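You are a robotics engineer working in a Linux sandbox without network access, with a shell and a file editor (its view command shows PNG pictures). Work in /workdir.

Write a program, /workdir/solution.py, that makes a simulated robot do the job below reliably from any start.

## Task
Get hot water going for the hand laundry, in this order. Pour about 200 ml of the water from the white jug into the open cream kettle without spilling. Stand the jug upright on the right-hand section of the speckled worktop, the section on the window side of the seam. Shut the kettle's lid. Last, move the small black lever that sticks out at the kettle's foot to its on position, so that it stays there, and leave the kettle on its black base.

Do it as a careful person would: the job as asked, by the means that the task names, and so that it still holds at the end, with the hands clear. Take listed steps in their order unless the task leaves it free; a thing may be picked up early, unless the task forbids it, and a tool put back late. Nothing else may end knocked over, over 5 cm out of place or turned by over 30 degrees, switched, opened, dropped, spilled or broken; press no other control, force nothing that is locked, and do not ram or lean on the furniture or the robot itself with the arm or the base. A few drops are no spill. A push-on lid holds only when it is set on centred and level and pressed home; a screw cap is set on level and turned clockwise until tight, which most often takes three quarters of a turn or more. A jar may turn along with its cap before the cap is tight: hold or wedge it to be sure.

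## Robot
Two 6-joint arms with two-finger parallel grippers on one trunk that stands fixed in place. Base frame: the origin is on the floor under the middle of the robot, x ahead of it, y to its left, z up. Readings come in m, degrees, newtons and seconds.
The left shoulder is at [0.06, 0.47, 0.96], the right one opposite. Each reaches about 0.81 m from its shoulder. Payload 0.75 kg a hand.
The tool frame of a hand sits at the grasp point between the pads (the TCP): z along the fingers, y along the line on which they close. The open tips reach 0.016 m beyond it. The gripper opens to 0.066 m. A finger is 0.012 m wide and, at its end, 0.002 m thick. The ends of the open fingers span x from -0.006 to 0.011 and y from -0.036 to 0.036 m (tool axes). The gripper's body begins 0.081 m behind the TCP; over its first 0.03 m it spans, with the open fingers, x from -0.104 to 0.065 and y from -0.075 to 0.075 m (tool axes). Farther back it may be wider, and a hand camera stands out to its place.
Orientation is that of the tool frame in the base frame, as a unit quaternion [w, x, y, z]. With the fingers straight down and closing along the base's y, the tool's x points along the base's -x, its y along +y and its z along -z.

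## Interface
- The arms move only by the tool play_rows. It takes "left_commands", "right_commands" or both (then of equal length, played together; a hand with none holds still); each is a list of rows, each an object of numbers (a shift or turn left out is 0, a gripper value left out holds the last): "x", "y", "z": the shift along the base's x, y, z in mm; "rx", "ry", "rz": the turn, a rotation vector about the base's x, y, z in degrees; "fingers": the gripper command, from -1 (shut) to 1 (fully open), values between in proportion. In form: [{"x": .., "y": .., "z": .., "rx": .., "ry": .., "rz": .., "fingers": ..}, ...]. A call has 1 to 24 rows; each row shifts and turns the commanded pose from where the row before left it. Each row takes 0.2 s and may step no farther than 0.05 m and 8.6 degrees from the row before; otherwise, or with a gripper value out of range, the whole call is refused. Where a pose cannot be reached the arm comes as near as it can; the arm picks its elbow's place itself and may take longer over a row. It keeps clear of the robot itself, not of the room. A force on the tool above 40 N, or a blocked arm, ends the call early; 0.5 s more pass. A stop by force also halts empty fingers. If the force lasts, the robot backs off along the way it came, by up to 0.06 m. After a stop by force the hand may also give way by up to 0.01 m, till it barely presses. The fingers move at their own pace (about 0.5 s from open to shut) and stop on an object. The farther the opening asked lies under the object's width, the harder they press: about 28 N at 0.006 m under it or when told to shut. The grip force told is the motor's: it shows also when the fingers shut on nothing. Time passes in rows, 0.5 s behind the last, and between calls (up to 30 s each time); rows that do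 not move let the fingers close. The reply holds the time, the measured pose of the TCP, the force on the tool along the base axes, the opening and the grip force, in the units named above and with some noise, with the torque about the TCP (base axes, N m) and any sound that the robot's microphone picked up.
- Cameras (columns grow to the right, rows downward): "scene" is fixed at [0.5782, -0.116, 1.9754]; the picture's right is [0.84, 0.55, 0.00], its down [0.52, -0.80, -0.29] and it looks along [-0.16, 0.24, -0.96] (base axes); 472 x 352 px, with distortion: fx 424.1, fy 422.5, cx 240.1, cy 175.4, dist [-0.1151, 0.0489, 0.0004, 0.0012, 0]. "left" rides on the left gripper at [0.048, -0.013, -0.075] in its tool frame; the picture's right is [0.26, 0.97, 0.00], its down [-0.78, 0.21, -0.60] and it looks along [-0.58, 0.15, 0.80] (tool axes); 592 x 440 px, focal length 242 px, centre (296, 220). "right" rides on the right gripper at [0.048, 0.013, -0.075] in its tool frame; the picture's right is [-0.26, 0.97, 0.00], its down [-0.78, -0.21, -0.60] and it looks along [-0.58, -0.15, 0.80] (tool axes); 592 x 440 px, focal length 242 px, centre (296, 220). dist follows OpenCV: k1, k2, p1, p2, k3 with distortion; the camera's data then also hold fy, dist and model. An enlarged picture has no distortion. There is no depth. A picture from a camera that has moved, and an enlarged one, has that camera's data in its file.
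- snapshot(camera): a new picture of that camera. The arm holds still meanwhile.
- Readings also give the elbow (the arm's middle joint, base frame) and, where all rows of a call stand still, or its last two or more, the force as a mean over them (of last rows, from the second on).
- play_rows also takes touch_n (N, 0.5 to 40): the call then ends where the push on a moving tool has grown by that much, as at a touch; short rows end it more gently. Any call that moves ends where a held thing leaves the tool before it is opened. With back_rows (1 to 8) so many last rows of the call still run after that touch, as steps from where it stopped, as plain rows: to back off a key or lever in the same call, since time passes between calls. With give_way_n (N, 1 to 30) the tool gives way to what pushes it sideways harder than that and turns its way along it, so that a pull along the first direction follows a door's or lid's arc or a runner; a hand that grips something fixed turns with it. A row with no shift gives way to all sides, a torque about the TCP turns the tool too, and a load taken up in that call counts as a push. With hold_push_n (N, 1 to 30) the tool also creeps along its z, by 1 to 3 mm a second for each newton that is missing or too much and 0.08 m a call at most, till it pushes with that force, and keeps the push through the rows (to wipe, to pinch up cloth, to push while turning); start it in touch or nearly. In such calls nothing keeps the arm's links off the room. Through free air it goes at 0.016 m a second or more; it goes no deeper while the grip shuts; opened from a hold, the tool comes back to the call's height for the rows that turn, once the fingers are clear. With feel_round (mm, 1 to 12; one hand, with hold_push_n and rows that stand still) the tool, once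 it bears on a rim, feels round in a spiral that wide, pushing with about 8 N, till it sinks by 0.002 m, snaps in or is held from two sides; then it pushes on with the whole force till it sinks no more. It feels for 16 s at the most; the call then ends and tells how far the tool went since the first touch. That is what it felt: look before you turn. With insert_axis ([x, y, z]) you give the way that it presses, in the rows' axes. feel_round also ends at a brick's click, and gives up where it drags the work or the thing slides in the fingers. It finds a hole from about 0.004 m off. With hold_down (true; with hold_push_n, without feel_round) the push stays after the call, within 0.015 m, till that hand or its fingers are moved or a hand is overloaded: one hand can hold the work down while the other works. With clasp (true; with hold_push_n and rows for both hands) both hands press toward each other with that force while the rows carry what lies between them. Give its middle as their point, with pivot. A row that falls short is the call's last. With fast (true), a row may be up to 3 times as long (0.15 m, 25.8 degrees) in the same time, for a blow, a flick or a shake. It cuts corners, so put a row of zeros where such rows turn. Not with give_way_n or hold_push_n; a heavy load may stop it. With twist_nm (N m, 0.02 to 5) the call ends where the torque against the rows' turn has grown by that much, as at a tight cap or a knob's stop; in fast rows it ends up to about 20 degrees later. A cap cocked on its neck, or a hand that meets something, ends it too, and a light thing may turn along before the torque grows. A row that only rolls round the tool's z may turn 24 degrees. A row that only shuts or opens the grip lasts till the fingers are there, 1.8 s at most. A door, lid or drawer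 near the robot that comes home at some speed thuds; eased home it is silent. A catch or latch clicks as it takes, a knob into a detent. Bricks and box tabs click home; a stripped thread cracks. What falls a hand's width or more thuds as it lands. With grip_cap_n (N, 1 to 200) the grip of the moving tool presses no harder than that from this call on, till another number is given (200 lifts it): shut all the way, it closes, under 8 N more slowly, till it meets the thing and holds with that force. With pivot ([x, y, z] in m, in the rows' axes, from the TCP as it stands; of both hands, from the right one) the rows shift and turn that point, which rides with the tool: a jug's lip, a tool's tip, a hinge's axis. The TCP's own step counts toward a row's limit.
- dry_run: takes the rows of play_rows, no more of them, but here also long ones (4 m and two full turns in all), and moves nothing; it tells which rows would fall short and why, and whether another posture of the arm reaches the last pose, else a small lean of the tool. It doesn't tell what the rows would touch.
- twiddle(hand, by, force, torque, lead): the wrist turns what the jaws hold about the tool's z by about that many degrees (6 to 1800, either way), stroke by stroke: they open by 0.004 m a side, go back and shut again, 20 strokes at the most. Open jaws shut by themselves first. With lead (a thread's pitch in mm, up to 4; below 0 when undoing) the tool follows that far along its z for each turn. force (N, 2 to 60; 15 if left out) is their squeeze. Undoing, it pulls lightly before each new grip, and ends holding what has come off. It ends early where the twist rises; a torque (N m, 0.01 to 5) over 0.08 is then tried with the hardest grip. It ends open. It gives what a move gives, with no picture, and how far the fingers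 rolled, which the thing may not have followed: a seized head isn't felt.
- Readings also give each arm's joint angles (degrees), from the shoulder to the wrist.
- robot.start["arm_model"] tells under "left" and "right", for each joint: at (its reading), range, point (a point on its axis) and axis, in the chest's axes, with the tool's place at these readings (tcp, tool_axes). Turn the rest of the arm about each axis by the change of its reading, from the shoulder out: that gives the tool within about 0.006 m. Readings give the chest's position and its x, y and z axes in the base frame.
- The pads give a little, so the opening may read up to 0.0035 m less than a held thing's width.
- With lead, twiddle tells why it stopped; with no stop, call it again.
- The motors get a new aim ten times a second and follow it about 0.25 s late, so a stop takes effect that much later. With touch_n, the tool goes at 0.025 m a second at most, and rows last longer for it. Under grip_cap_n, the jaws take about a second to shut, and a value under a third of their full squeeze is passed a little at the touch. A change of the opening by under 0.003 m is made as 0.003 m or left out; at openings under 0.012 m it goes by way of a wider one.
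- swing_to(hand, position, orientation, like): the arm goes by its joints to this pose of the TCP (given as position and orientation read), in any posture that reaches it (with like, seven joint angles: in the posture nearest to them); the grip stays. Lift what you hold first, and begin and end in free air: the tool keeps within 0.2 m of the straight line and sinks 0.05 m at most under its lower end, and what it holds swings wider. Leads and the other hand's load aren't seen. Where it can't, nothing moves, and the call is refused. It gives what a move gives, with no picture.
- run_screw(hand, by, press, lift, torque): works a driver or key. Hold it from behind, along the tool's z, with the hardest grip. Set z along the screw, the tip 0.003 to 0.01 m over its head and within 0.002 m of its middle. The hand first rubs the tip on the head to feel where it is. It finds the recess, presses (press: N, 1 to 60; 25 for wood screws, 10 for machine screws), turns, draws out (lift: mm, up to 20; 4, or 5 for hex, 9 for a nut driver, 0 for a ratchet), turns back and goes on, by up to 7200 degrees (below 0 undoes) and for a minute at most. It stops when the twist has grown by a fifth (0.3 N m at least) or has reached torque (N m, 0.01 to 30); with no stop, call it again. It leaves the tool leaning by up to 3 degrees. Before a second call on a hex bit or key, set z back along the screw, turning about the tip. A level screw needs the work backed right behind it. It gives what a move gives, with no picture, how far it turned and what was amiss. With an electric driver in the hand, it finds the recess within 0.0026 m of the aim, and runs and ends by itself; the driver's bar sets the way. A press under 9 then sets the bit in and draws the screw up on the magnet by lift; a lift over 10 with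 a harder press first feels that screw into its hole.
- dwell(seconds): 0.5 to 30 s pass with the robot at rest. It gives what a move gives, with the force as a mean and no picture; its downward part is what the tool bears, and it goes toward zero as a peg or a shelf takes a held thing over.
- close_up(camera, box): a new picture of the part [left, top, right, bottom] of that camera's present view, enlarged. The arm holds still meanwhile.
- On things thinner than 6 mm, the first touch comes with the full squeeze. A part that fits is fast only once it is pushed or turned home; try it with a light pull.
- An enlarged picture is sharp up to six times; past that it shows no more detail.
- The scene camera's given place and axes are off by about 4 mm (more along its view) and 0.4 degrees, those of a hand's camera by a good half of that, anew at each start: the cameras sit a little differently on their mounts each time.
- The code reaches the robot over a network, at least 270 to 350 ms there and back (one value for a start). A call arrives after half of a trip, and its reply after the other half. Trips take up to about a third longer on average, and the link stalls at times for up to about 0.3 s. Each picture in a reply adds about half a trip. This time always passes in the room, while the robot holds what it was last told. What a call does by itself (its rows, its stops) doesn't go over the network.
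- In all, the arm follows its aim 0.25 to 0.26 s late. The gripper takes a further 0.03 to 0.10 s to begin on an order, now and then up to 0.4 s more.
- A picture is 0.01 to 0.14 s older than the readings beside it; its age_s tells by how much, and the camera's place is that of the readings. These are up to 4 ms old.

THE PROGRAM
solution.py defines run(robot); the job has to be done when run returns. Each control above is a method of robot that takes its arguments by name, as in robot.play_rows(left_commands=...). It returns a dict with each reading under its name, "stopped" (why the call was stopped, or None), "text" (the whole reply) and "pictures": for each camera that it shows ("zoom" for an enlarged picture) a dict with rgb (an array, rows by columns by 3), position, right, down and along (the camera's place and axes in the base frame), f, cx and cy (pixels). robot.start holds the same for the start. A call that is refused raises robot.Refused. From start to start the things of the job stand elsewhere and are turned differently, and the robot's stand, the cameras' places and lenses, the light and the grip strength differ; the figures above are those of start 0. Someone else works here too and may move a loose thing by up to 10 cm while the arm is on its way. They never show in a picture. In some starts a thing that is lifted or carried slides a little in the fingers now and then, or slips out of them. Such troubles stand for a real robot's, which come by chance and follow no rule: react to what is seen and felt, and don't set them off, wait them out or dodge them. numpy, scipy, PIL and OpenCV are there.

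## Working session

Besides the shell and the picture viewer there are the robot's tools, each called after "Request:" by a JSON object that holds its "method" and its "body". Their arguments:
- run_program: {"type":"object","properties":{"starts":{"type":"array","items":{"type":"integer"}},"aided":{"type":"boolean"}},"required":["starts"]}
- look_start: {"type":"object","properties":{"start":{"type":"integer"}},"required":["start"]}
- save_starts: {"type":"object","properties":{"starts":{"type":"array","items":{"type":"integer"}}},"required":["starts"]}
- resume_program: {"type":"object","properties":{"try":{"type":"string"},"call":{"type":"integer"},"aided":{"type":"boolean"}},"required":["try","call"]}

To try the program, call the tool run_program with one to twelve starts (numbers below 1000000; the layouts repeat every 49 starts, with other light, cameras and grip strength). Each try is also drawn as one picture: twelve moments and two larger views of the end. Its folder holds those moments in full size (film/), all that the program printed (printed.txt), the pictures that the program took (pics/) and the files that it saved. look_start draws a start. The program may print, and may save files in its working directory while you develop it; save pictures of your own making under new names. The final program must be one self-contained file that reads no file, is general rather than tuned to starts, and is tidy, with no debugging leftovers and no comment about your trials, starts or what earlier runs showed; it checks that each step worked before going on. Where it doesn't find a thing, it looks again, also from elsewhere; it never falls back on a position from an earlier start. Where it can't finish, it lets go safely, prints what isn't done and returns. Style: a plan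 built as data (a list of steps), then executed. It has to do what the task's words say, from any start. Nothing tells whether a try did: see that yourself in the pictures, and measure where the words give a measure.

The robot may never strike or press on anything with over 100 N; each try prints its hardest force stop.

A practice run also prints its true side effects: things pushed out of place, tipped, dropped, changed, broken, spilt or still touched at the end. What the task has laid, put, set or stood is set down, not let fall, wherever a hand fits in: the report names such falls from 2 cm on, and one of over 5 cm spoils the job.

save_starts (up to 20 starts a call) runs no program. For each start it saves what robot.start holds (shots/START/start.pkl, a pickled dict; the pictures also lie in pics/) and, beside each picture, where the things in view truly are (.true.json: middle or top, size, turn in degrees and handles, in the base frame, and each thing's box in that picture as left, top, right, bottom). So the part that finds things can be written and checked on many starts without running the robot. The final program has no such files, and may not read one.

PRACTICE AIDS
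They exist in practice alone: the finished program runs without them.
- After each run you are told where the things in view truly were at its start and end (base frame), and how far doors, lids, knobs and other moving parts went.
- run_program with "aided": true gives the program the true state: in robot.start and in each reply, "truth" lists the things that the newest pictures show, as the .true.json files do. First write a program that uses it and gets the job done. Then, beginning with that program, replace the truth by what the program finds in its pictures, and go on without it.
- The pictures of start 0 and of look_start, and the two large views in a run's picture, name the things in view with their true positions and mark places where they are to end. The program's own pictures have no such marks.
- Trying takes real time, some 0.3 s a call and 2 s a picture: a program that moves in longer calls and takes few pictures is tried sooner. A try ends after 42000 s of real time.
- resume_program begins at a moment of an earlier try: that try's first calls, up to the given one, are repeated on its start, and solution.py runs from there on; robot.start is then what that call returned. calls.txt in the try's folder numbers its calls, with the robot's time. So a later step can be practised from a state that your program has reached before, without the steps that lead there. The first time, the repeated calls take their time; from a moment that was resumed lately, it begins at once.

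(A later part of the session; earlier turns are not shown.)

```bash
cd /workdir && ls && wc -l src/*.py && cat src/g_plan.py && cat src/f_job.py
```

```text
base.py
build.py
calib.py
dev
ed.py
ex.py
gauge.py
geo.py
held.py
jugfit.py
lib0.py
lib1.py
mkexp.py
mont.py
pics
plan1.py
rep.py
rimfit.py
rp.py
runs
shapes_dev.py
shots
show.py
solution.py
src
src_015
src_019
src_021
start0
summ.py
t1.py
t10.py
t11.py
t12.py
t13.py
t14.py
t15.py
t16.py
t17.py
t18.py
t19.py
t2.py
t20.py
t21.py
t22.py
t23.py
t24.py
t25.py
t26.py
t27.py
t28.py
t29.py
t3.py
t30.py
t31.py
t32.py
t33.py
t34.py
t35.py
t36.py
t37.py
t38.py
t39.py
t4.py
t5.py
t6.py
t7.py
t8.py
t9.py
v
wet.py
   64 src/a_geom.py
  112 src/b_shapes.py
  260 src/c_vision.py
  115 src/d_arm.py
   77 src/e_measure.py
  533 src/f_job.py
   53 src/g_plan.py
 1214 total


# ---------------------------------------------------------------- the plan

Step = namedtuple("Step", "name act needed back_to", defaults=(None, None))
FIND_KETTLE, FIND_JUG = "find the kettle", "find the jug"
TRIES = 6

PLAN = [
    Step(FIND_KETTLE, Job.find_kettle),
    Step(FIND_JUG, Job.find_jug),
    Step("choose a clear place on the right-hand section", Job.choose_spot, lambda job: job.spot is None),
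    Step("bring the jug's handle round to the left hand", Job.present_jug, Job.jug_is_needed, FIND_JUG),
    Step("read the water level in the jug", Job.read_level, Job.short_of_water, FIND_JUG),
    Step("take the jug by its handle", Job.take_jug, Job.short_of_water, FIND_JUG),
    Step("pour about 200 ml into the kettle", Job.pour, Job.short_of_water, FIND_KETTLE),
    Step("stand the jug on the right-hand section", Job.stand_jug, lambda job: job.holder is not None, FIND_JUG),
    Step("check the amount poured", Job.check_amount, None, FIND_JUG),
    Step("shut the lid", Job.shut_lid),
    Step("switch the kettle on", Job.switch_on),
    Step("take the hands away", Job.withdraw),
]


def get_clear(job):
    """Tries to stand a held jug down and take the hands away. Tells whether the hands are empty."""
    for _ in range(TRIES):
        try:
            job.recover()
            break
        except (Trouble, job.robot.Refused) as trouble:
            print(f"Could not get clear: {trouble}")
    return job.holder is None


def run(robot):
    job = Job(robot)
    names = [step.name for step in PLAN]
    failures, at = Counter(), 0
    while at < len(PLAN):
        step = PLAN[at]
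        try:
            if step.needed is None or step.needed(job):
                step.act(job)
            at += 1
        except (Trouble, robot.Refused) as trouble:
            print(f"Could not {step.name}: {trouble}")
            failures[step.name] += 1
            if not get_clear(job) or failures[step.name] >= TRIES:
                print("Not done: " + "; ".join(names[at:]))
                return
            at = names.index(step.back_to or step.name)
    print(f"Done: {job.first_ml - job.now_ml:.0f} ml poured, jug stood down, lid shut, kettle on.")


# ---------------------------------------------------------------- the job

WANTED_ML, SHORT_ML = 200.0, 22.0
DOUBTS = {"scene": SCENE_DOUBT, "left": HAND_DOUBT, "right": HAND_DOUBT}
HANDLE_GRASP = shift(HANDLE_TOP[0], 0, HANDLE_TOP[1] - 0.001) @ aim(254, 0, 90) @ shift(z=0.002)
HANDLE_HEADING, POUR_HEADING, OPENING, HANG = 101.0, -50.0, 0.05, 34.0
LIP_TILTS = (0, 22, 40, 50, 60, 70, 82)
LIP_SHORT = (0.11, 0.085, 0.055, 0.035, 0.026, 0.023, 0.022)
LIP_ABOVE = (0.09, 0.08, 0.062, 0.04, 0.024, 0.016, 0.012)
HAND_BALLS = np.array([[x, side * y, z, radius] for side in (-1, 1) for x, y, z, radius in (
    (0, 0.025, 0, 0.018), (0, 0.04, -0.045, 0.035), (-0.055, 0.03, -0.125, 0.052), (0.02, 0.03, -0.12, 0.05),
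    (0, 0, -0.2, 0.06))])


def back(pose, distance):
    return pose @ shift(z=-distance)


def rim_pinch(side, way, pitch):
    """The tool, in the jug's frame, with one finger inside the wall and one outside."""
    return (turn(z=side) @ shift(0.058, 0, JUG_HEIGHT - 0.016) @ turn(y=3.8) @ aim(way, pitch)
            @ shift(z=0.016 / np.sin(np.radians(pitch)) - 0.016))


def hanging(jug, tilt):
    """An upright jug's pose, tilted toward its lip about the top of its handle, with its foot kept as high."""
    pose = jug @ about(*HANDLE_TOP, -tilt)
    return shift(z=jug[2, 3] - apply(pose, JUG_BODY)[:, 2].min()) @ pose


def slide_path(start, place, angle):
    """A standing jug's poses as it is drawn to a place and, a little later, turned by angle."""
    return [shift(*min(1, t / 0.6) * (place - start[:2, 3])) @ start @ turn(z=angle * max(0, (t - 0.2) / 0.8))
            for t in np.linspace(0, 1, 16)]


class Job:
    def __init__(self, robot):
        self.robot = robot
        self.left, self.right = Arm(robot, "left"), Arm(robot, "right")
        self.arms = {"left": self.left, "right": self.right}
        self.first_views = {camera: View(robot.start["pictures"][camera]) for camera in ("scene", "left", "right")}
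        self.first_poses = {side: arm.pose for side, arm in self.arms.items()}
        self.kettle = self.jug = self.worktop = self.spot = None
        self.holder = self.hold = self.misread = None
        self.last_view, self.bearings = None, {}
        self.first_ml = self.now_ml = self.onset = self.hang = None
        self.tilt_trim = self.handle_trim = 0.0

    # ------------------------------------------------------------ looking

    def view(self, camera, around=None, margin=0.0, screens=()):
        """A new picture; with around, enlarged to hold these points."""
        screens = list(screens) + (self.arms[camera].fingers() if camera in self.arms else [])
        if around is not None:
            points = np.vstack([around + d for d in margin * np.vstack([np.eye(3), -np.eye(3)])])
            if camera in self.arms:
                points = apply(self.first_poses[camera] @ inv(self.arms[camera].pose), points)
            first = self.first_views[camera]
            pixels = np.clip(first.project(points), 0, first.size)
            low, high = pixels.min(0), pixels.max(0)
            half = first.size / 2 * np.clip(((high - low) / first.size).max(), 1 / 6, 1)
            middle = np.clip((low + high) / 2, half, first.size - half)
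            if half[0] < 0.45 * first.size[0]:
                box = [int(v) for v in np.r_[middle - half, middle + half]]
                return View(self.robot.close_up(camera=camera, box=box)["pictures"]["zoom"], screens)
        return View(self.robot.snapshot(camera=camera)["pictures"][camera], screens)

    def sight(self, camera, shape, bulk, guess, least, turns=(0,)):
        """The pose of a thing near a guess, as that camera sees it, or None."""
        self.last_view = self.view(camera, apply(guess, bulk), 0.025)
        pose, shares = match(self.last_view, shape, guess, DOUBTS[camera], turns)
        return pose if shares["all"] > least else None

    def lookouts(self):
        """The cameras in turn, each brought to where it overlooks the worktop."""
        yield "scene"
        for side, y, azimuth in (("right", -0.25, 45), ("left", 0.25, -30), ("right", -0.2, 20), ("left", 0.4, -20)):
            arm = self.arms[side]
            self.travel(arm, shift(0.32, y, 1.13) @ aim(azimuth, 68), FULL_OPENING)
            yield side
            self.travel(arm, arm.rest)

    def search(self, name, rough_shape, yaws, grain, shape, bulk, turns, least, region):
        """Finds a thing that stands anywhere on the worktop."""
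        for camera in self.lookouts():
            view = self.view(camera, region if camera == "scene" else None)
            doubt = DOUBTS[camera]._replace(reach=0.02, sides=(0.0,), depths=(0.0,))
            fits = [match(view, shape, place, doubt, turns) for place in scan(view, rough_shape, yaws, grain)]
            for guess, _ in sorted(fits, key=lambda result: -result[1]["all"])[:2]:
                pose = self.sight(camera, shape, bulk, guess, least, turns)
                if pose is not None and lean(pose) < 12 and abs(pose[2, 3] - WORKTOP) < 0.05:
                    return levelled(shift(z=WORKTOP - pose[2, 3]) @ pose if camera != "scene"
                                    else stood(view, pose, WORKTOP))
        raise Trouble(f"the {name} is not seen standing on the worktop")

    # ------------------------------------------------------------ moving

    def gap(self, pose, jug=None):
        """How far a hand at this pose keeps from the worktop, the kettle, what stands behind it, and a jug."""
        balls, radii = apply(pose, HAND_BALLS[:, :3]), HAND_BALLS[:, 3]
        gaps = [balls[:, 2] - WORKTOP - 0.01]
        posts = [(jug, 0, 0.065, JUG_HEIGHT), (jug, 0.085, 0.015, 0.137)] if jug is not None else []
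        if self.kettle is not None:
            posts += [(self.kettle, 0, 0.075, KETTLE_HEIGHT), (self.kettle, 0.115, 0.025, KETTLE_HEIGHT),
                      (self.kettle, 0.055, 0.055, 0.33)]
            behind = balls[:, 0] - self.kettle[0, 3]
            gaps += [0.13 - behind, np.maximum(0.05 - behind, WORKTOP + 0.59 - balls[:, 2])]
        for thing, x, radius, height in posts:
            out = norm(balls[:, :2] - apply(thing, [x, 0, 0])[:2], axis=1) - radius
            up = balls[:, 2] - WORKTOP - height
            gaps.append(np.hypot(np.maximum(out, 0), np.maximum(up, 0)) + np.minimum(np.maximum(out, up), 0))
        return float(np.min(np.array(gaps) - radii))

    def travel(self, arm, goal, opening=None):
        """Takes an empty hand to a pose by a way that keeps off the things."""
        start = arm.command
        if norm(difference(start, goal) / ([0.002] * 3 + [1] * 3)) < 1 and opening is None:
            return
        wanted = min(0.035, self.gap(start, self.jug), self.gap(goal, self.jug)) - 0.003
        ways = []
        for rise, home in product((0, 0.04, 0.09, 0.15), ([], [arm.tucked(start), arm.tucked(goal)])):
            first, last = (shift(z=rise * 0.7) @ back(pose, rise * 0.7) for pose in (start, goal))
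            stops = [first] + home + [last]
            path = between(start, first, 3 * bool(rise))
            path += [pose for a, b in zip(stops, stops[1:]) for pose in arm.by_joints(a, b)]
            path += between(last, goal, 3 * bool(rise))
            if not rise or min(arm.ease(first), arm.ease(last)) > -0.1:
                ways.append((min(wanted, *(self.gap(pose, self.jug) for pose in path)), -len(path), path))
        gap, _, path = max(ways, key=lambda way: way[:2])
        if gap < min(wanted, 0.01):
            raise Trouble(f"the {arm.side} arm finds no free way")
        arm.move(path, step=0.04, angle=8, opening=opening)

    def park(self, *arms):
        for arm in arms:
            self.travel(arm, arm.rest)

    def locate(self, arm, lookout):
        """The jug as a hand sees it from a pose in the jug's frame. A hand can be some centimetres off its
        readings; where the jug seems far off, a new look from above tells that from a jug that has been moved."""
        guess = self.jug
        for aside in (-0.03, 0.045, -0.05, 0):
            self.travel(arm, guess @ lookout, OPENING)
            seen = self.sight(arm.side, jug_shape, JUG_BULK, guess, 0.7)
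            if seen is not None and norm(difference(guess, seen)[:3]) < 0.035:
                return seen
            arm.move([back(arm.command, 0.04)])
            self.confirm_jug()
            guess = shift(*aside * (self.jug @ lookout)[:3, 0]) @ self.jug if seen is None else seen
        raise Trouble(f"the {arm.side} hand does not see the jug")

    def look_closer(self, arm, first, lookout):
        arm.move([arm.shove(first @ back(lookout, 0.02)), arm.shove(first @ lookout)], step=0.02)
        seen = self.sight(arm.side, jug_shape, JUG_BULK, first, 0.7)
        if seen is None or norm(difference(first, seen)[:3]) > 0.025:
            arm.move([back(arm.command, 0.05)])
            raise Trouble("the jug is not where it was")
        return seen

    def close_in(self, arm, grasp, stand_off):
        arm.settle(back(grasp, stand_off), 2, 0.003)
        arm.move([arm.shove(back(grasp, 0.012))], step=0.012)
        arm.settle(grasp)
        arm.grip(0)

    def take_over(self, arm, seen, thinnest, thickest):
        """Notes how the shut fingers hold the jug; lets go again unless they hold something this thick."""
        self.holder, self.hold = arm, inv(levelled(seen)) @ arm.pose
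        self.misread = shift(*difference(self.jug, seen)[:3])
        if not thinnest < arm.opening < thickest:
            self.let_go()
            raise Trouble("the fingers did not close on the jug as they should")

    def hand_for(self, jug):
        """The pose that the holding hand reads when the jug is at this pose."""
        return self.misread @ jug @ self.hold

    def held_jug(self):
        return inv(self.misread) @ self.holder.pose @ inv(self.hold)

    def draw(self, path):
        """Leads the held jug along a path just clear of the worktop, making up for the arm's sag as it goes."""
        arm, sag = self.holder, 0.011
        lifted = [self.hand_for(shift(z=0.013) @ pose) for pose in path]
        arm.move([shift(z=sag) @ lifted[0]], step=0.008)
        for part in np.array_split(lifted[1:], 5):
            arm.move([shift(z=sag) @ pose for pose in part], step=0.015, angle=5)
            sag = np.clip(sag + 0.7 * (part[-1, 2, 3] - arm.pose[2, 3]), 0, 0.022)

    def set_down(self, place):
        """Lowers the held jug until the worktop bears it, lets go and draws the hand back."""
        place = shift(z=WORKTOP - place[2, 3]) @ place
        arm, goal = self.holder, self.hand_for(place)
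        arm.move([arm.shove(shift(z=0.02) @ goal)], step=0.012, angle=4)
        heights = [arm.pose[2, 3] - goal[2, 3]]
        while len(heights) < 20 and heights[-1] > -0.03:
            if arm.follow([shift(z=-0.005) @ arm.command], step=0.003)["short"]:
                break
            heights.append(arm.pose[2, 3] - goal[2, 3])
            stalled = len(heights) > 3 and heights[-4] - heights[-1] < 0.005
            if stalled and (heights[-1] < 0.012 or arm.pose[2, 3] - arm.command[2, 3] > 0.015):
                break
        if heights[-1] > 0.04:
            raise Trouble("the jug does not come down on the worktop")
        self.let_go()
        self.jug = place

    def let_go(self):
        arm, self.holder = self.holder, None
        stand = arm.pose
        arm.move([shift(z=stand[2, 3] - arm.command[2, 3]) @ arm.command], step=0.008)
        arm.grip(OPENING)
        arm.move([shift(z=0.008) @ back(arm.command, 0.018)], step=0.008)
        arm.move([arm.shove(back(stand, 0.04))], step=0.012)
        arm.move([back(arm.command, 0.04)], step=0.02)

    # ------------------------------------------------------------ steps

    def find_kettle(self):
        self.park(self.left, self.right)
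        self.kettle = self.search("kettle", kettle_shape(), range(0, 360, 30), 0.005, kettle_shape(), KETTLE_BULK,
                                  range(-30, 31, 10), 0.42, None)

    def find_jug(self):
        self.park(self.left, self.right)
        region = apply(shift(*self.kettle[:3, 3]), block((-0.27, 0.12), (-0.52, -0.05), (0, JUG_HEIGHT)))
< truncated lines 364-375 >
...mera in self.lookouts():
            self.worktop = Worktop(self.view(camera), [apply(self.kettle, KETTLE_BULK), apply(self.jug, JUG_BULK)])
            if self.worktop.found:
                break
        else:
            raise Trouble("the worktop's seam is not seen")
        self.park(self.left, self.right)
        best = np.array([max(self.worktop.front + 0.14, 0.43), self.worktop.seam - 0.225])
        places = [best + d for d in product(np.arange(0, 0.07, 0.02), np.arange(-0.08, 0.05, 0.02))]
        place = min(places, key=lambda p: norm(p - best) + 3 * self.worktop.clutter(p, 0.105))
        self.spot = shift(*place, WORKTOP) @ turn(z=HANDLE_HEADING)

    def ready(self):
        """Whether the left hand can take the jug by its handle as it stands."""
        grasp = self.jug @ HANDLE_GRASP
        poses = [grasp, back(grasp, 0.08), shift(z=0.05) @ grasp]
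        return (abs(wrap(heading(self.jug[:3, 0]) - HANDLE_HEADING)) < 31
                and min(self.left.ease(pose) for pose in poses) > 0.3
                and min(self.gap(pose) for pose in poses) > 0.015
                and self.top_view(self.left) is not None)

    def best_stroke(self):
        """The arm, the pinch on the rim and the turn that bring the jug nearest to the spot."""
        needed = wrap(HANDLE_HEADING - heading(self.jug[:3, 0]))
        place, strokes = self.spot[:2, 3], []
        arrived = shift(*place - self.jug[:2, 3]) @ self.jug
        sides = [sign * side for sign in (-1, 1) for side in range(42, 133, 10)]
        for arm, side, way, pitch in product(self.arms.values(), sides, (-90, 90), (35, 45, 55, 65)):
            pinch = rim_pinch(side, way, pitch)
            poses = self.jug @ pinch, back(self.jug @ pinch, 0.09)
            ease = min(map(arm.ease, poses))
            if ease < 0 or min(map(self.gap, poses)) < 0.015:
                continue
            for angle in np.r_[np.linspace(needed, 0, 13), np.linspace(needed - np.sign(needed) * 360, 0, 19)[:-3]]:
                least = min(ease, arm.ease(arrived @ turn(z=angle) @ pinch))
                if least >= 0:
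                    left_over = abs(wrap(needed - angle))
                    cost = (left_over + 40 * (left_over > 20) + 0.1 * abs(angle) + 0.4 * abs(pitch - 55)
                            + 40 * (1 - least) ** 2)
                    strokes.append((cost, arm, pinch, angle))
        for _, arm, pinch, angle in sorted(strokes, key=lambda stroke: stroke[0]):
            path = [pose @ pinch for pose in slide_path(self.jug, place, angle)]
            if all(arm.ease(pose) >= 0 and self.gap(pose) > 0.015 for pose in path + [back(path[-1], 0.09)]):
                return arm, pinch, angle
        raise Trouble("no hand reaches the jug's rim")

    def present_jug(self):
        """Moves and turns the jug by its rim until its handle points toward the left hand."""
        for _ in range(5):
            if self.ready() if self.short_of_water() else not self.jug_is_needed():
                return
            arm, pinch, angle = self.best_stroke()
            seen = self.locate(arm, back(pinch, 0.09))
            self.close_in(arm, seen @ pinch, 0.09)
            self.take_over(arm, seen, 0.001, 0.02)
            path = slide_path(self.jug @ turn(z=heading((inv(self.jug) @ seen)[:3, 0])), self.spot[:2, 3], angle)
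            self.draw(path)
            self.set_down(path[-1])
            self.find_jug()
        raise Trouble("the jug's handle does not come round")

    def top_view(self, arm):
        """A pose from which a hand's camera looks down on the far wall inside the jug, or None."""
        mouth = apply(self.jug, [0, 0, JUG_HEIGHT])
        toward = heading(mouth - arm.shoulder)
        offset = shift(0.044, -0.017 * np.sign(arm.shoulder[1]), -0.141)
        poses = [shift(*mouth) @ aim(toward + d, 73) @ offset for d in (0, 20, -20)]
        return next((pose for pose in poses if arm.ease(pose) > 0 and self.gap(pose, self.jug) > 0.02), None)

    def read_level(self):
        levels = []
        for arm in (self.left, self.right):
            pose = self.top_view(arm)
            if pose is None:
                continue
            self.travel(arm, pose, FULL_OPENING)
            seen = self.sight(arm.side, jug_shape, JUG_BULK, self.jug, 0.55)
            level = None if seen is None else water_level(self.last_view, seen)
            levels += [] if level is None else [level]
            self.park(arm)
        if levels:
            self.now_ml = volume(np.mean(levels))
        elif self.first_ml is None:
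            raise Trouble("the water in the jug is not seen")
        if self.first_ml is None:
            self.first_ml = self.now_ml

    def take_jug(self):
        """Hooks one finger under the top of the handle, pinches it, and tilts the jug on its foot to about
        the angle at which it would hang by itself. Its weight then does not work against the grip."""
        self.confirm_jug()
        arm, grasp = self.left, shift(self.handle_trim) @ HANDLE_GRASP
        seen = self.look_closer(arm, self.locate(arm, back(grasp, 0.09) @ shift(-0.02)), back(grasp, 0.04))
        self.close_in(arm, seen @ grasp, 0.04)
        self.handle_trim += 0.002 * (arm.opening >= 0.012)
        self.take_over(arm, seen, 0.004, 0.012)
        self.onset = tilt_that_leaves(self.now_ml)
        self.hang = min(HANG, self.onset - 24)
        borne = shift(z=0.022) @ inv(self.misread) @ levelled(seen)
        self.carry([hanging(borne, tilt) for tilt in np.linspace(0, self.hang, 10)]
                   + [hanging(shift(z=0.05) @ borne, self.hang)], step=0.01, angle=3)

    def check_grip(self):
        if self.holder.opening < 0.004:
            self.let_go()
            raise Trouble("the jug has left the fingers")

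    def pouring_pose(self, tilt):
        """The jug with its lip at the kettle's mouth, the nearer and lower the more it is tilted."""
        short = np.interp(tilt + max(0, 60 - self.onset), LIP_TILTS, LIP_SHORT)
        above = np.interp(tilt, LIP_TILTS, LIP_ABOVE)
        return (shift(*self.kettle[:3, 3]) @ turn(z=POUR_HEADING) @ shift(-short, 0, KETTLE_HEIGHT + above)
                @ turn(z=180) @ turn(y=-tilt) @ shift(*np.negative(JUG_LIP)))

    def way_round(self):
        """The hanging jug's poses on its way round the front of the kettle."""
        stops = (((-0.18, -0.2, 0.085), 110), ((-0.19, -0.04, 0.13), 112), ((-0.18, 0.07, 0.155), 120))
        return [hanging(shift(*self.kettle[:3, 3] + place) @ turn(z=azimuth), self.hang) for place, azimuth in stops]

    def carry(self, poses, **options):
        self.left.move([self.hand_for(pose) for pose in poses], **options)
        self.check_grip()

    def post_watcher(self):
        """Puts the right hand where its camera sees the kettle and, between its fingers, the tilted jug."""
        post = shift(*self.kettle[:3, 3]) @ shift(-0.26, -0.19, 0.28) @ aim(65, 38)
        self.travel(self.right, post, FULL_OPENING)
        seen = self.sight("right", kettle_shape(), KETTLE_BULK, self.kettle, 0.4)
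        if seen is not None:
            self.right.follow([self.right.shove(seen @ inv(self.kettle) @ post)], step=0.02, angle=4)
        self.take_bearings()

    def take_bearings(self):
        """Notes where the cameras that watch the pour see the kettle; the held jug is judged against that."""
        self.bearings = {}
        for camera in ("right", "scene"):
            seen = self.sight(camera, kettle_shape(), KETTLE_BULK, self.kettle, 0.4)
            if seen is not None:
                self.bearings[camera] = seen @ inv(self.kettle)

    def watch_jug(self):
        """Sees how the jug hangs beside the kettle and corrects the hold by it. Gives its tilt."""
        for camera, offset in self.bearings.items():
            hand = offset @ inv(self.misread) @ self.left.pose
            guess = hand @ inv(self.hold)
            screens = [apply(hand, piece) for piece in GRIPPER] + [apply(offset @ self.kettle, KETTLE_BODY)]
            jug, shares = match_held(self.view(camera, apply(guess, JUG_BULK), 0.025, screens), guess)
            if shares["all"] > 0.55:
                self.hold = inv(jug) @ hand
                return lean(inv(offset) @ jug)
        raise Trouble("the jug is not seen beside the kettle")

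    def tip(self, goal, pace):
        """Tilts the jug to goal, by pace degrees a row."""
        arm = self.left
        path = [self.hand_for(self.pouring_pose(tilt)) for tilt in np.linspace(lean(self.held_jug()), goal, 5)[1:]]
        arm.move([arm.shove(pose) for pose in path], step=0.003 * pace + 0.004, angle=pace)
        self.check_grip()

    def pour(self):
        """Tilts the jug in one go until only the water that is to stay lies below its lip."""
        brink = min(self.onset - 6, 56)
        last = tilt_that_leaves(max(self.first_ml - WANTED_ML, 0)) + self.tilt_trim
        self.carry(self.way_round() + [self.pouring_pose(self.hang - 4)], step=0.018, angle=4)
        self.post_watcher()
        self.watch_jug()
        for goal in (brink - 10, brink):
            self.tip(goal, 3)
            self.watch_jug()
        self.take_bearings()
        self.watch_jug()
        for _ in range(3):
            self.tip(last, 0.35)
            if self.watch_jug() > last - 0.6:
                break
        self.robot.dwell(seconds=3)
        self.now_ml = min(self.now_ml, kept_at(self.watch_jug()))
        self.tip(self.hang, 3)
        self.watch_jug()
        self.park(self.right)

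    def bring_back(self):
        y = self.held_jug()[1, 3]
        self.carry([pose for pose in self.way_round()[::-1] if pose[1, 3] < y]
                   + [hanging(shift(z=0.06) @ self.spot, self.hang)], step=0.02, angle=5)
        self.carry([hanging(shift(z=0.04) @ self.spot, tilt) for tilt in np.linspace(self.hang, 0, 5)], angle=4)
        self.set_down(self.spot)

    def stand_jug(self):
        self.bring_back()
        self.find_jug()
        if not self.worktop.bears(self.jug[:2, 3], 0.07):
            raise Trouble("the jug does not stand well inside the right-hand section")

    def check_amount(self):
        self.read_level()
        if self.short_of_water():
            missing = tilt_that_leaves(max(self.first_ml - WANTED_ML, 0)) - tilt_that_leaves(self.now_ml)
            self.tilt_trim = min(self.tilt_trim + missing / 2, 6)
            raise Trouble(f"only {self.first_ml - self.now_ml:.0f} ml are poured")

    def sight_kettle(self, pose, *shapes):
        """The fits of these shapes of the kettle to what the left hand sees from a pose."""
        self.travel(self.left, pose, FULL_OPENING)
        self.last_view = view = self.view("left", apply(self.kettle, KETTLE_BULK), 0.025)
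        fits = [match(view, shape, self.kettle, HAND_DOUBT) for shape in shapes]
        if max(shares["all"] for _, shares in fits) < 0.45:
            raise Trouble("the kettle is not where it was")
        return fits

    def sight_lid(self):
        """The kettle as the left hand sees it, and whether its lid is down."""
        lookout = shift(*self.kettle[:3, 3]) @ shift(-0.19, -0.05, 0.31) @ aim(12, 56)
        (shut, if_shut), (opened, if_open) = self.sight_kettle(lookout, kettle_shape(0), kettle_shape())
        return (shut, True) if if_shut.get("lid", 0) > if_open.get("lid", 0) + 0.25 else (opened, False)

    def press(self, goal, clicks):
        """Presses straight down with the left fingertips, harder and harder, until there is a new click."""
        arm = self.left
        while arm.clicks == clicks and arm.pose[2, 3] - arm.command[2, 3] < 0.06 and arm.pose[2, 3] > goal[2, 3] - 0.02:
            drift = np.clip(goal[:2, 3] - arm.pose[:2, 3], -0.003, 0.003)
            if arm.follow([shift(*0.6 * drift, -0.005) @ arm.command], step=0.003)["short"]:
                break
        arm.move([shift(z=0.07) @ arm.pose], step=0.02)
        return arm.clicks > clicks

    def shut_lid(self):
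        arm, clicks = self.left, self.left.clicks
        seen, was_down = self.sight_lid()
        near = np.sign(apply(inv(seen), arm.shoulder)[1])

        def fingertip(angle, off, aside=0.029):
            point = apply(seen @ about(*LID_HINGE, angle), [-0.02, near * aside, 0.225 + off])
            return back(shift(*point) @ aim(12, 52), 0.016)

        if not was_down:
            arm.move([fingertip(LID_OPEN, 0.04, 0.13), fingertip(LID_OPEN, 0.035)], step=0.02, opening=0)
            arm.settle(fingertip(LID_OPEN, 0.03), 2, 0.004)
            arm.move([fingertip(angle, 0.002) for angle in np.linspace(LID_OPEN, 12, 11)], step=0.008)
        else:
            arm.move([fingertip(0, 0.04)], step=0.015, opening=0)
        above = fingertip(0, 0)
        above[2, 3] = arm.pose[2, 3]
        arm.settle(above, 1, 0.005)
        clicked = self.press(fingertip(0, 0), clicks)
        if not self.sight_lid()[1]:
            raise Trouble("the lid is still open")
        if not was_down and not clicked:
            raise Trouble("the lid's catch was not heard")

    def switch_on(self):
        arm = self.left
        paddle = turn(z=LEVER_SIDE) @ shift(0.115, 0, 0.04)
        toward = heading(-(self.kettle @ paddle)[:3, 0]) - 15

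        def fingertip(kettle, height):
            return back(shift(*(kettle @ paddle)[:3, 3]) @ shift(z=height) @ aim(toward, 45), 0.016)

        lookout = back(fingertip(self.kettle, 0.04), 0.08)
        (seen, _), = self.sight_kettle(lookout, kettle_shape(0))
        if not lamp_is_lit(self.last_view, seen):
            arm.move([arm.shove(back(fingertip(seen, 0.03), 0.02))], step=0.015, opening=0)
            arm.settle(fingertip(seen, 0.022))
            self.press(shift(z=-0.01) @ fingertip(seen, 0), arm.clicks)
            (seen, _), = self.sight_kettle(lookout, kettle_shape(0, LEVER_ON))
            if not lamp_is_lit(self.last_view, seen):
                raise Trouble("the lever's lamp is dark")

    def withdraw(self):
        self.park(self.left, self.right)

    # ------------------------------------------------------------ when a step is needed, and after trouble

    def short_of_water(self):
        return self.first_ml is None or self.first_ml - self.now_ml < min(WANTED_ML, self.first_ml - 15) - SHORT_ML

    def jug_is_needed(self):
        return self.short_of_water() or not self.worktop.bears(self.jug[:2, 3], 0.07)

    def recover(self):
        """Stands a held jug down and takes the hands away."""
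        if self.holder is not None and self.holder.opening < 0.002:
            self.let_go()
        if self.holder is not None:
            jug = self.held_jug()
            if lean(jug) > 45:
                self.tip(self.hang, 3)
            self.park(*(arm for arm in self.arms.values() if arm is not self.holder))
            if jug[2, 3] > WORKTOP + 0.07 or lean(jug) > 20:
                self.bring_back()
            else:
                self.set_down(levelled(jug))
        self.withdraw()
```

```bash
cd /workdir && sed -n 195,225p src/f_job.py; cat src/d_arm.py; cat src/e_measure.py; cat build.py; cat dev/fault.py
```

```text
        place = shift(z=WORKTOP - place[2, 3]) @ place
        arm, goal = self.holder, self.hand_for(place)
        arm.move([arm.shove(shift(z=0.02) @ goal)], step=0.012, angle=4)
        heights = [arm.pose[2, 3] - goal[2, 3]]
        while len(heights) < 20 and heights[-1] > -0.03:
            if arm.follow([shift(z=-0.005) @ arm.command], step=0.003)["short"]:
                break
            heights.append(arm.pose[2, 3] - goal[2, 3])
            stalled = len(heights) > 3 and heights[-4] - heights[-1] < 0.005
            if stalled and (heights[-1] < 0.012 or arm.pose[2, 3] - arm.command[2, 3] > 0.015):
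                break
        if heights[-1] > 0.04:
            raise Trouble("the jug does not come down on the worktop")
        self.let_go()
        self.jug = place

    def let_go(self):
        arm, self.holder = self.holder, None
        stand = arm.pose
        arm.move([shift(z=stand[2, 3] - arm.command[2, 3]) @ arm.command], step=0.008)
        arm.grip(OPENING)
        arm.move([shift(z=0.008) @ back(arm.command, 0.018)], step=0.008)
        arm.move([arm.shove(back(stand, 0.04))], step=0.012)
        arm.move([back(arm.command, 0.04)], step=0.02)

    # ------------------------------------------------------------ steps

    def find_kettle(self):
        self.park(self.left, self.right)
        self.kettle = self.search("kettle", kettle_shape(), range(0, 360, 30), 0.005, kettle_shape(), KETTLE_BULK,
                                  range(-30, 31, 10), 0.42, None)


# ---------------------------------------------------------------- the arms

class Trouble(Exception):
    """A step did not work."""


UPPER_ARM, FOREARM, HAND = 0.3059, 0.300, 0.200
FULL_OPENING = 0.066


def between(start, end, count):
    return [moved(start, difference(start, end) * (k + 1) / count) for k in range(count)]


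class Arm:
    """One arm. Its joints are soft, so it keeps the commanded pose apart from the pose that it reads."""

    def __init__(self, robot, side):
        self.robot, self.side = robot, side
        self.shoulder = np.array([0.06, 0.47 if side == "left" else -0.47, 0.96])
        self.rest = shift(0.30, self.shoulder[1], 1.16) @ aim(0, 90)
        self.note(robot.start)
        self.command = self.pose
        self.clicks = 0

    def note(self, reply):
        w, x, y, z = reply[self.side + "_orientation"]
        self.pose = shift(*reply[self.side + "_position"])
        self.pose[:3, :3] = Rotation.from_quat([x, y, z, w]).as_matrix()
        self.opening = reply[self.side + "_grip_width"]
        self.force = np.array(reply[self.side + "_ft_force"], float)

    def fingers(self):
        return [apply(self.pose, (FINGER + [0, self.opening / 2, 0]) * [1, side, 1]) for side in (-1, 1)]

    def joints(self, pose):
        """Swing, the slopes of upper arm and forearm from the vertical, the three wrist angles; and the span."""
        line = pose[:3, 3] - HAND * pose[:3, 2] - self.shoulder
        span = norm(line)
        corners = [(a * a + span * span - b * b) / (2 * a * span) for a, b in ((UPPER_ARM, FOREARM), (FOREARM, UPPER_ARM))]
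        slope, rise, fall = np.degrees(np.arccos(np.clip([line[2] / span] + corners, -1, 1)))
        wrist = (turn(z=heading(line)) @ turn(y=slope + fall)).T @ pose
        return np.array([heading(line), slope - rise, slope + fall,
                         heading(wrist[:3, 2]), lean(wrist), heading([-wrist[2, 0], wrist[2, 1]])]), span

    def place(self, joints):
        swing, upper, fore, twist, bend, roll = joints
        return (shift(*self.shoulder) @ turn(z=swing) @ turn(y=upper) @ shift(z=UPPER_ARM) @ turn(y=fore - upper)
                @ shift(z=FOREARM) @ turn(z=twist) @ turn(y=bend) @ turn(z=roll) @ shift(z=HAND))

    def ease(self, pose):
        """Below 0 where the arm cannot take the pose; 1 where it is far from all its limits."""
        (_, upper, _, twist, bend, roll), span = self.joints(pose)
        x, _, z = apply(pose, [0, 0, -HAND])
        return min(1.0, (0.596 - span) / 0.05, (span - 0.18) / 0.05, (78 - upper) / 10, (bend - 18) / 20,
                   (120 - bend) / 15, (165 - abs(twist)) / 20, (165 - abs(roll)) / 20, max(x - 0.09, z - 0.97) / 0.03)

    def tucked(self, pose):
        """The resting posture, swung round toward a pose."""
        return self.place(np.r_[self.joints(pose)[0][0], self.joints(self.rest)[0][1:]])

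    def by_joints(self, start, end):
        first, last = self.joints(start)[0], self.joints(end)[0]
        return [self.place(q) for q in np.linspace(first, last, int(np.abs(last - first).max() / 5) + 2)[1:]]

    def send(self, rows, **options):
        """Plays rows. Gives the reply, with "short" set where they were cut short."""
        reply = self.robot.play_rows(**{self.side + "_commands": rows}, **options)
        self.note(reply)
        self.clicks += "click" in reply["text"]
        misses = re.findall(r"short by ([\d.]+) m and ([\d.]+) degrees", reply["text"])
        reply["short"] = bool(reply["stopped"]) or any(float(m) > 0.01 or float(d) > 7 for m, d in misses)
        if reply["short"]:
            self.command = self.pose
        return reply

    def follow(self, poses, step=0.03, angle=7.0, opening=None, **options):
        """Commands a path, in rows no longer than step and angle. Gives the last reply."""
        path = [self.command]
        for pose in poses:
            change = difference(path[-1], pose)
            path += between(path[-1], pose, int(max(norm(change[:3]) / step, norm(change[3:]) / angle)) + 1)
        rows = [dict(zip(("x", "y", "z", "rx", "ry", "rz"), (difference(a, b) * [1e3, 1e3, 1e3, 1, 1, 1]).tolist()))
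                for a, b in zip(path, path[1:])]
        if opening is not None:
            rows[0]["fingers"] = 2 * opening / FULL_OPENING - 1
        self.command = path[-1]
        for first in range(0, len(rows), 24):
            reply = self.send(rows[first:first + 24], **options)
            if reply["short"]:
                break
        return reply

    def move(self, poses, **options):
        reply = self.follow(poses, **options)
        if reply["short"]:
            raise Trouble(f"the {self.side} arm was stopped ({reply['stopped'] or 'out of reach'})")
        return reply

    def shove(self, goal):
        """The command that brings the hand to goal if it lags as it does now."""
        return moved(goal, np.clip(difference(self.pose, self.command), *np.outer((-1, 1), [0.035] * 3 + [7] * 3)))

    def settle(self, goal, tries=3, within=0.002):
        """Leads the command until the pose read is the goal."""
        for _ in range(tries):
            miss = difference(self.pose, goal)
            if norm(miss[:3]) < within and norm(miss[3:]) < 400 * within:
                break
            self.move([self.shove(goal)], step=0.012, angle=3)

    def grip(self, opening):
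        self.send([{"fingers": 2 * opening / FULL_OPENING - 1}])


# ---------------------------------------------------------------- water and worktop

def water_level(view, jug):
    """The height at which the far wall inside the jug turns darker and greener, or None."""
    eye = apply(inv(jug), view.eye)
    heights = np.arange(0.0, 0.1, 0.00025)
    wall = np.stack([ring(JUG_FLOOR_RADIUS + JUG_FLARE * h, h) for h in heights])
    wall = wall[:, np.cos(ROUND - np.radians(heading(eye))) < -0.6]
    at_rim = wall + (eye - wall) * (JUG_HEIGHT - wall[..., 2:]) / (eye[2] - wall[..., 2:])
    pixels = view.project(apply(jug, wall))
    seen = (norm(at_rim[..., :2], axis=-1) < 0.054) & view.holds(pixels)
    colour = np.log(read(cv2.GaussianBlur(view.rgb.astype(np.float32), (0, 0), 1.0), pixels) + 12)
    signal = colour.mean(-1) + 2 * (colour[..., 0] - colour[..., 1])
    rise = np.tanh(cv2.Sobel(cv2.GaussianBlur(signal, (1, 0), 0, sigmaY=2.5), -1, 0, 1) / 0.3)
    score = (rise * seen).sum(1) / np.maximum(seen.sum(1), 8)
    return float(heights[score.argmax()]) if score.max() > 0.25 else None


def volume(level):
    """The millilitres in the jug at a level."""
    low, high = (JUG_FLOOR_RADIUS + JUG_FLARE * h for h in (JUG_FLOOR, level))
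    return 1e6 * np.pi * (level - JUG_FLOOR) * (low * low + low * high + high * high) / 3


def kept_at(tilt):
    """The millilitres that stay below the jug's lip at a tilt."""
    x, z = np.meshgrid(np.arange(-0.06, 0.06, 0.0005), np.arange(JUG_FLOOR, JUG_HEIGHT, 0.0005))
    cells = 0.5 * np.sqrt(np.maximum((JUG_FLOOR_RADIUS + JUG_FLARE * z) ** 2 - x ** 2, 0))
    return float(cells[np.degrees(np.arctan2(JUG_HEIGHT - z, x + JUG_POURING_RADIUS)) > tilt].sum())


def tilt_that_leaves(millilitres):
    tilts = np.arange(84, 20, -1.0)
    return float(np.interp(millilitres, [kept_at(tilt) for tilt in tilts], tilts))


def lamp_is_lit(view, kettle):
    """Whether the blue lamp on the lever shines."""
    region = np.zeros_like(view.free)
    view.paint(region, apply(kettle @ turn(z=LEVER_SIDE), block((0.09, 0.135), (-0.022, 0.022), (0.02, 0.045))), 1)
    red, _, blue = np.moveaxis(view.rgb.astype(int), -1, 0)
    return int(((region > 0) & (blue > red + 18) & (blue > 1.5 * red)).sum()) >= 12


class Worktop:
    """The worktop's front edge, its seam, and what lies about on it, from one picture."""
    XS, YS = np.arange(0.12, 0.70, 0.002), np.arange(-0.40, 0.45, 0.002)

    def __init__(self, view, things):
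        self.grid = np.stack(np.meshgrid(self.XS, self.YS, [WORKTOP], indexing="ij"), -1)[:, :, 0]
        pixels = view.project(self.grid)
        clear = view.free.copy()
        for points in things:
            view.paint(clear, points, 0)
        seen = view.holds(pixels) & (read(clear, pixels) > 0)
        colour = np.log(read(view.rgb, pixels).astype(np.float32) + 12)
        light = colour.mean(-1)
        bare = light > np.percentile(light[seen], 80) - 0.7
        greenness = colour[..., 1] - colour[..., 0]
        bare &= np.abs(greenness - np.median(greenness[seen & bare])) < 0.15
        self.cluttered = seen & ~bare
        edges = (np.roll(bare & seen, -3, 0) & np.roll(self.cluttered, 3, 0)).sum(1)[3:-3]
        front = 3 + int(cv2.blur(edges.astype(np.float32), (1, 5)).argmax())
        sides = np.minimum(np.roll(light, 4, 1), np.roll(light, -4, 1))
        line = (sides - light > 0.08) & seen & np.roll(bare, 4, 1) & np.roll(bare, -4, 1)
        votes = cv2.dilate(line[front:front + 120].astype(np.uint8), np.ones((1, 3))).sum(0)
        self.front, self.seam = self.XS[front] + 0.01, self.YS[votes.argmax()]
        self.found = edges.max() > 100 and votes.max() > 35

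    def clutter(self, place, radius):
        return float(self.cluttered[norm(self.grid[..., :2] - place, axis=-1) < radius].mean())

    def bears(self, place, margin):
        """Whether a place is on the right-hand section, this far from the seam and the front edge."""
        return place[0] > self.front + margin and place[1] < self.seam - margin
import sys,glob
parts=sorted(glob.glob('src/*.py'))+['dev/'+a+'.py' for a in sys.argv[1:]]
open('solution.py','w').write(''.join(open(p).read() for p in parts))

F = dict(find=0, watch=0, mode=None)
def mode(job):
    if F['mode'] is None:
        j = D['truth'].get('white jug'); F['mode'] = MODES.get(round(j['yaw']), ''); print('fault', F['mode'])
    return F['mode']
MODES = {116: 'pour5', 27: 'pour1'}
_fj = Job.find_jug
def find_jug(s):
    _fj(s); F['find'] += 1; m = mode(s)
    if m == 'displace' and F['find'] == 1: s.jug = shift(0.06, -0.06) @ s.jug
Job.find_jug = find_jug
PLAN[1] = PLAN[1]._replace(act=find_jug)
_cj = Job.confirm_jug
def confirm_jug(s):
    _cj(s); F['confirm'] = F.get('confirm', 0) + 1
    if mode(s) == 'displace late' and F['confirm'] == 1: s.jug = shift(0.05, 0.02) @ s.jug
Job.confirm_jug = confirm_jug
_wj = Job.watch_jug
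def watch_jug(s):
    F['watch'] += 1
    if mode(s) == 'pour%d' % F['watch']: raise Trouble('injected')
    return _wj(s)
Job.watch_jug = watch_jug
_pour = Job.pour
def pour(s):
    F['pour'] = F.get('pour', 0) + 1
    if mode(s) == 'short' and F['pour'] == 1: s.tilt_trim = -6
    _pour(s)
    if mode(s) == 'short' and F['pour'] == 1: s.tilt_trim = 0
PLAN[:] = [st_._replace(act=pour) if st_.act is _pour else st_ for st_ in PLAN]
```

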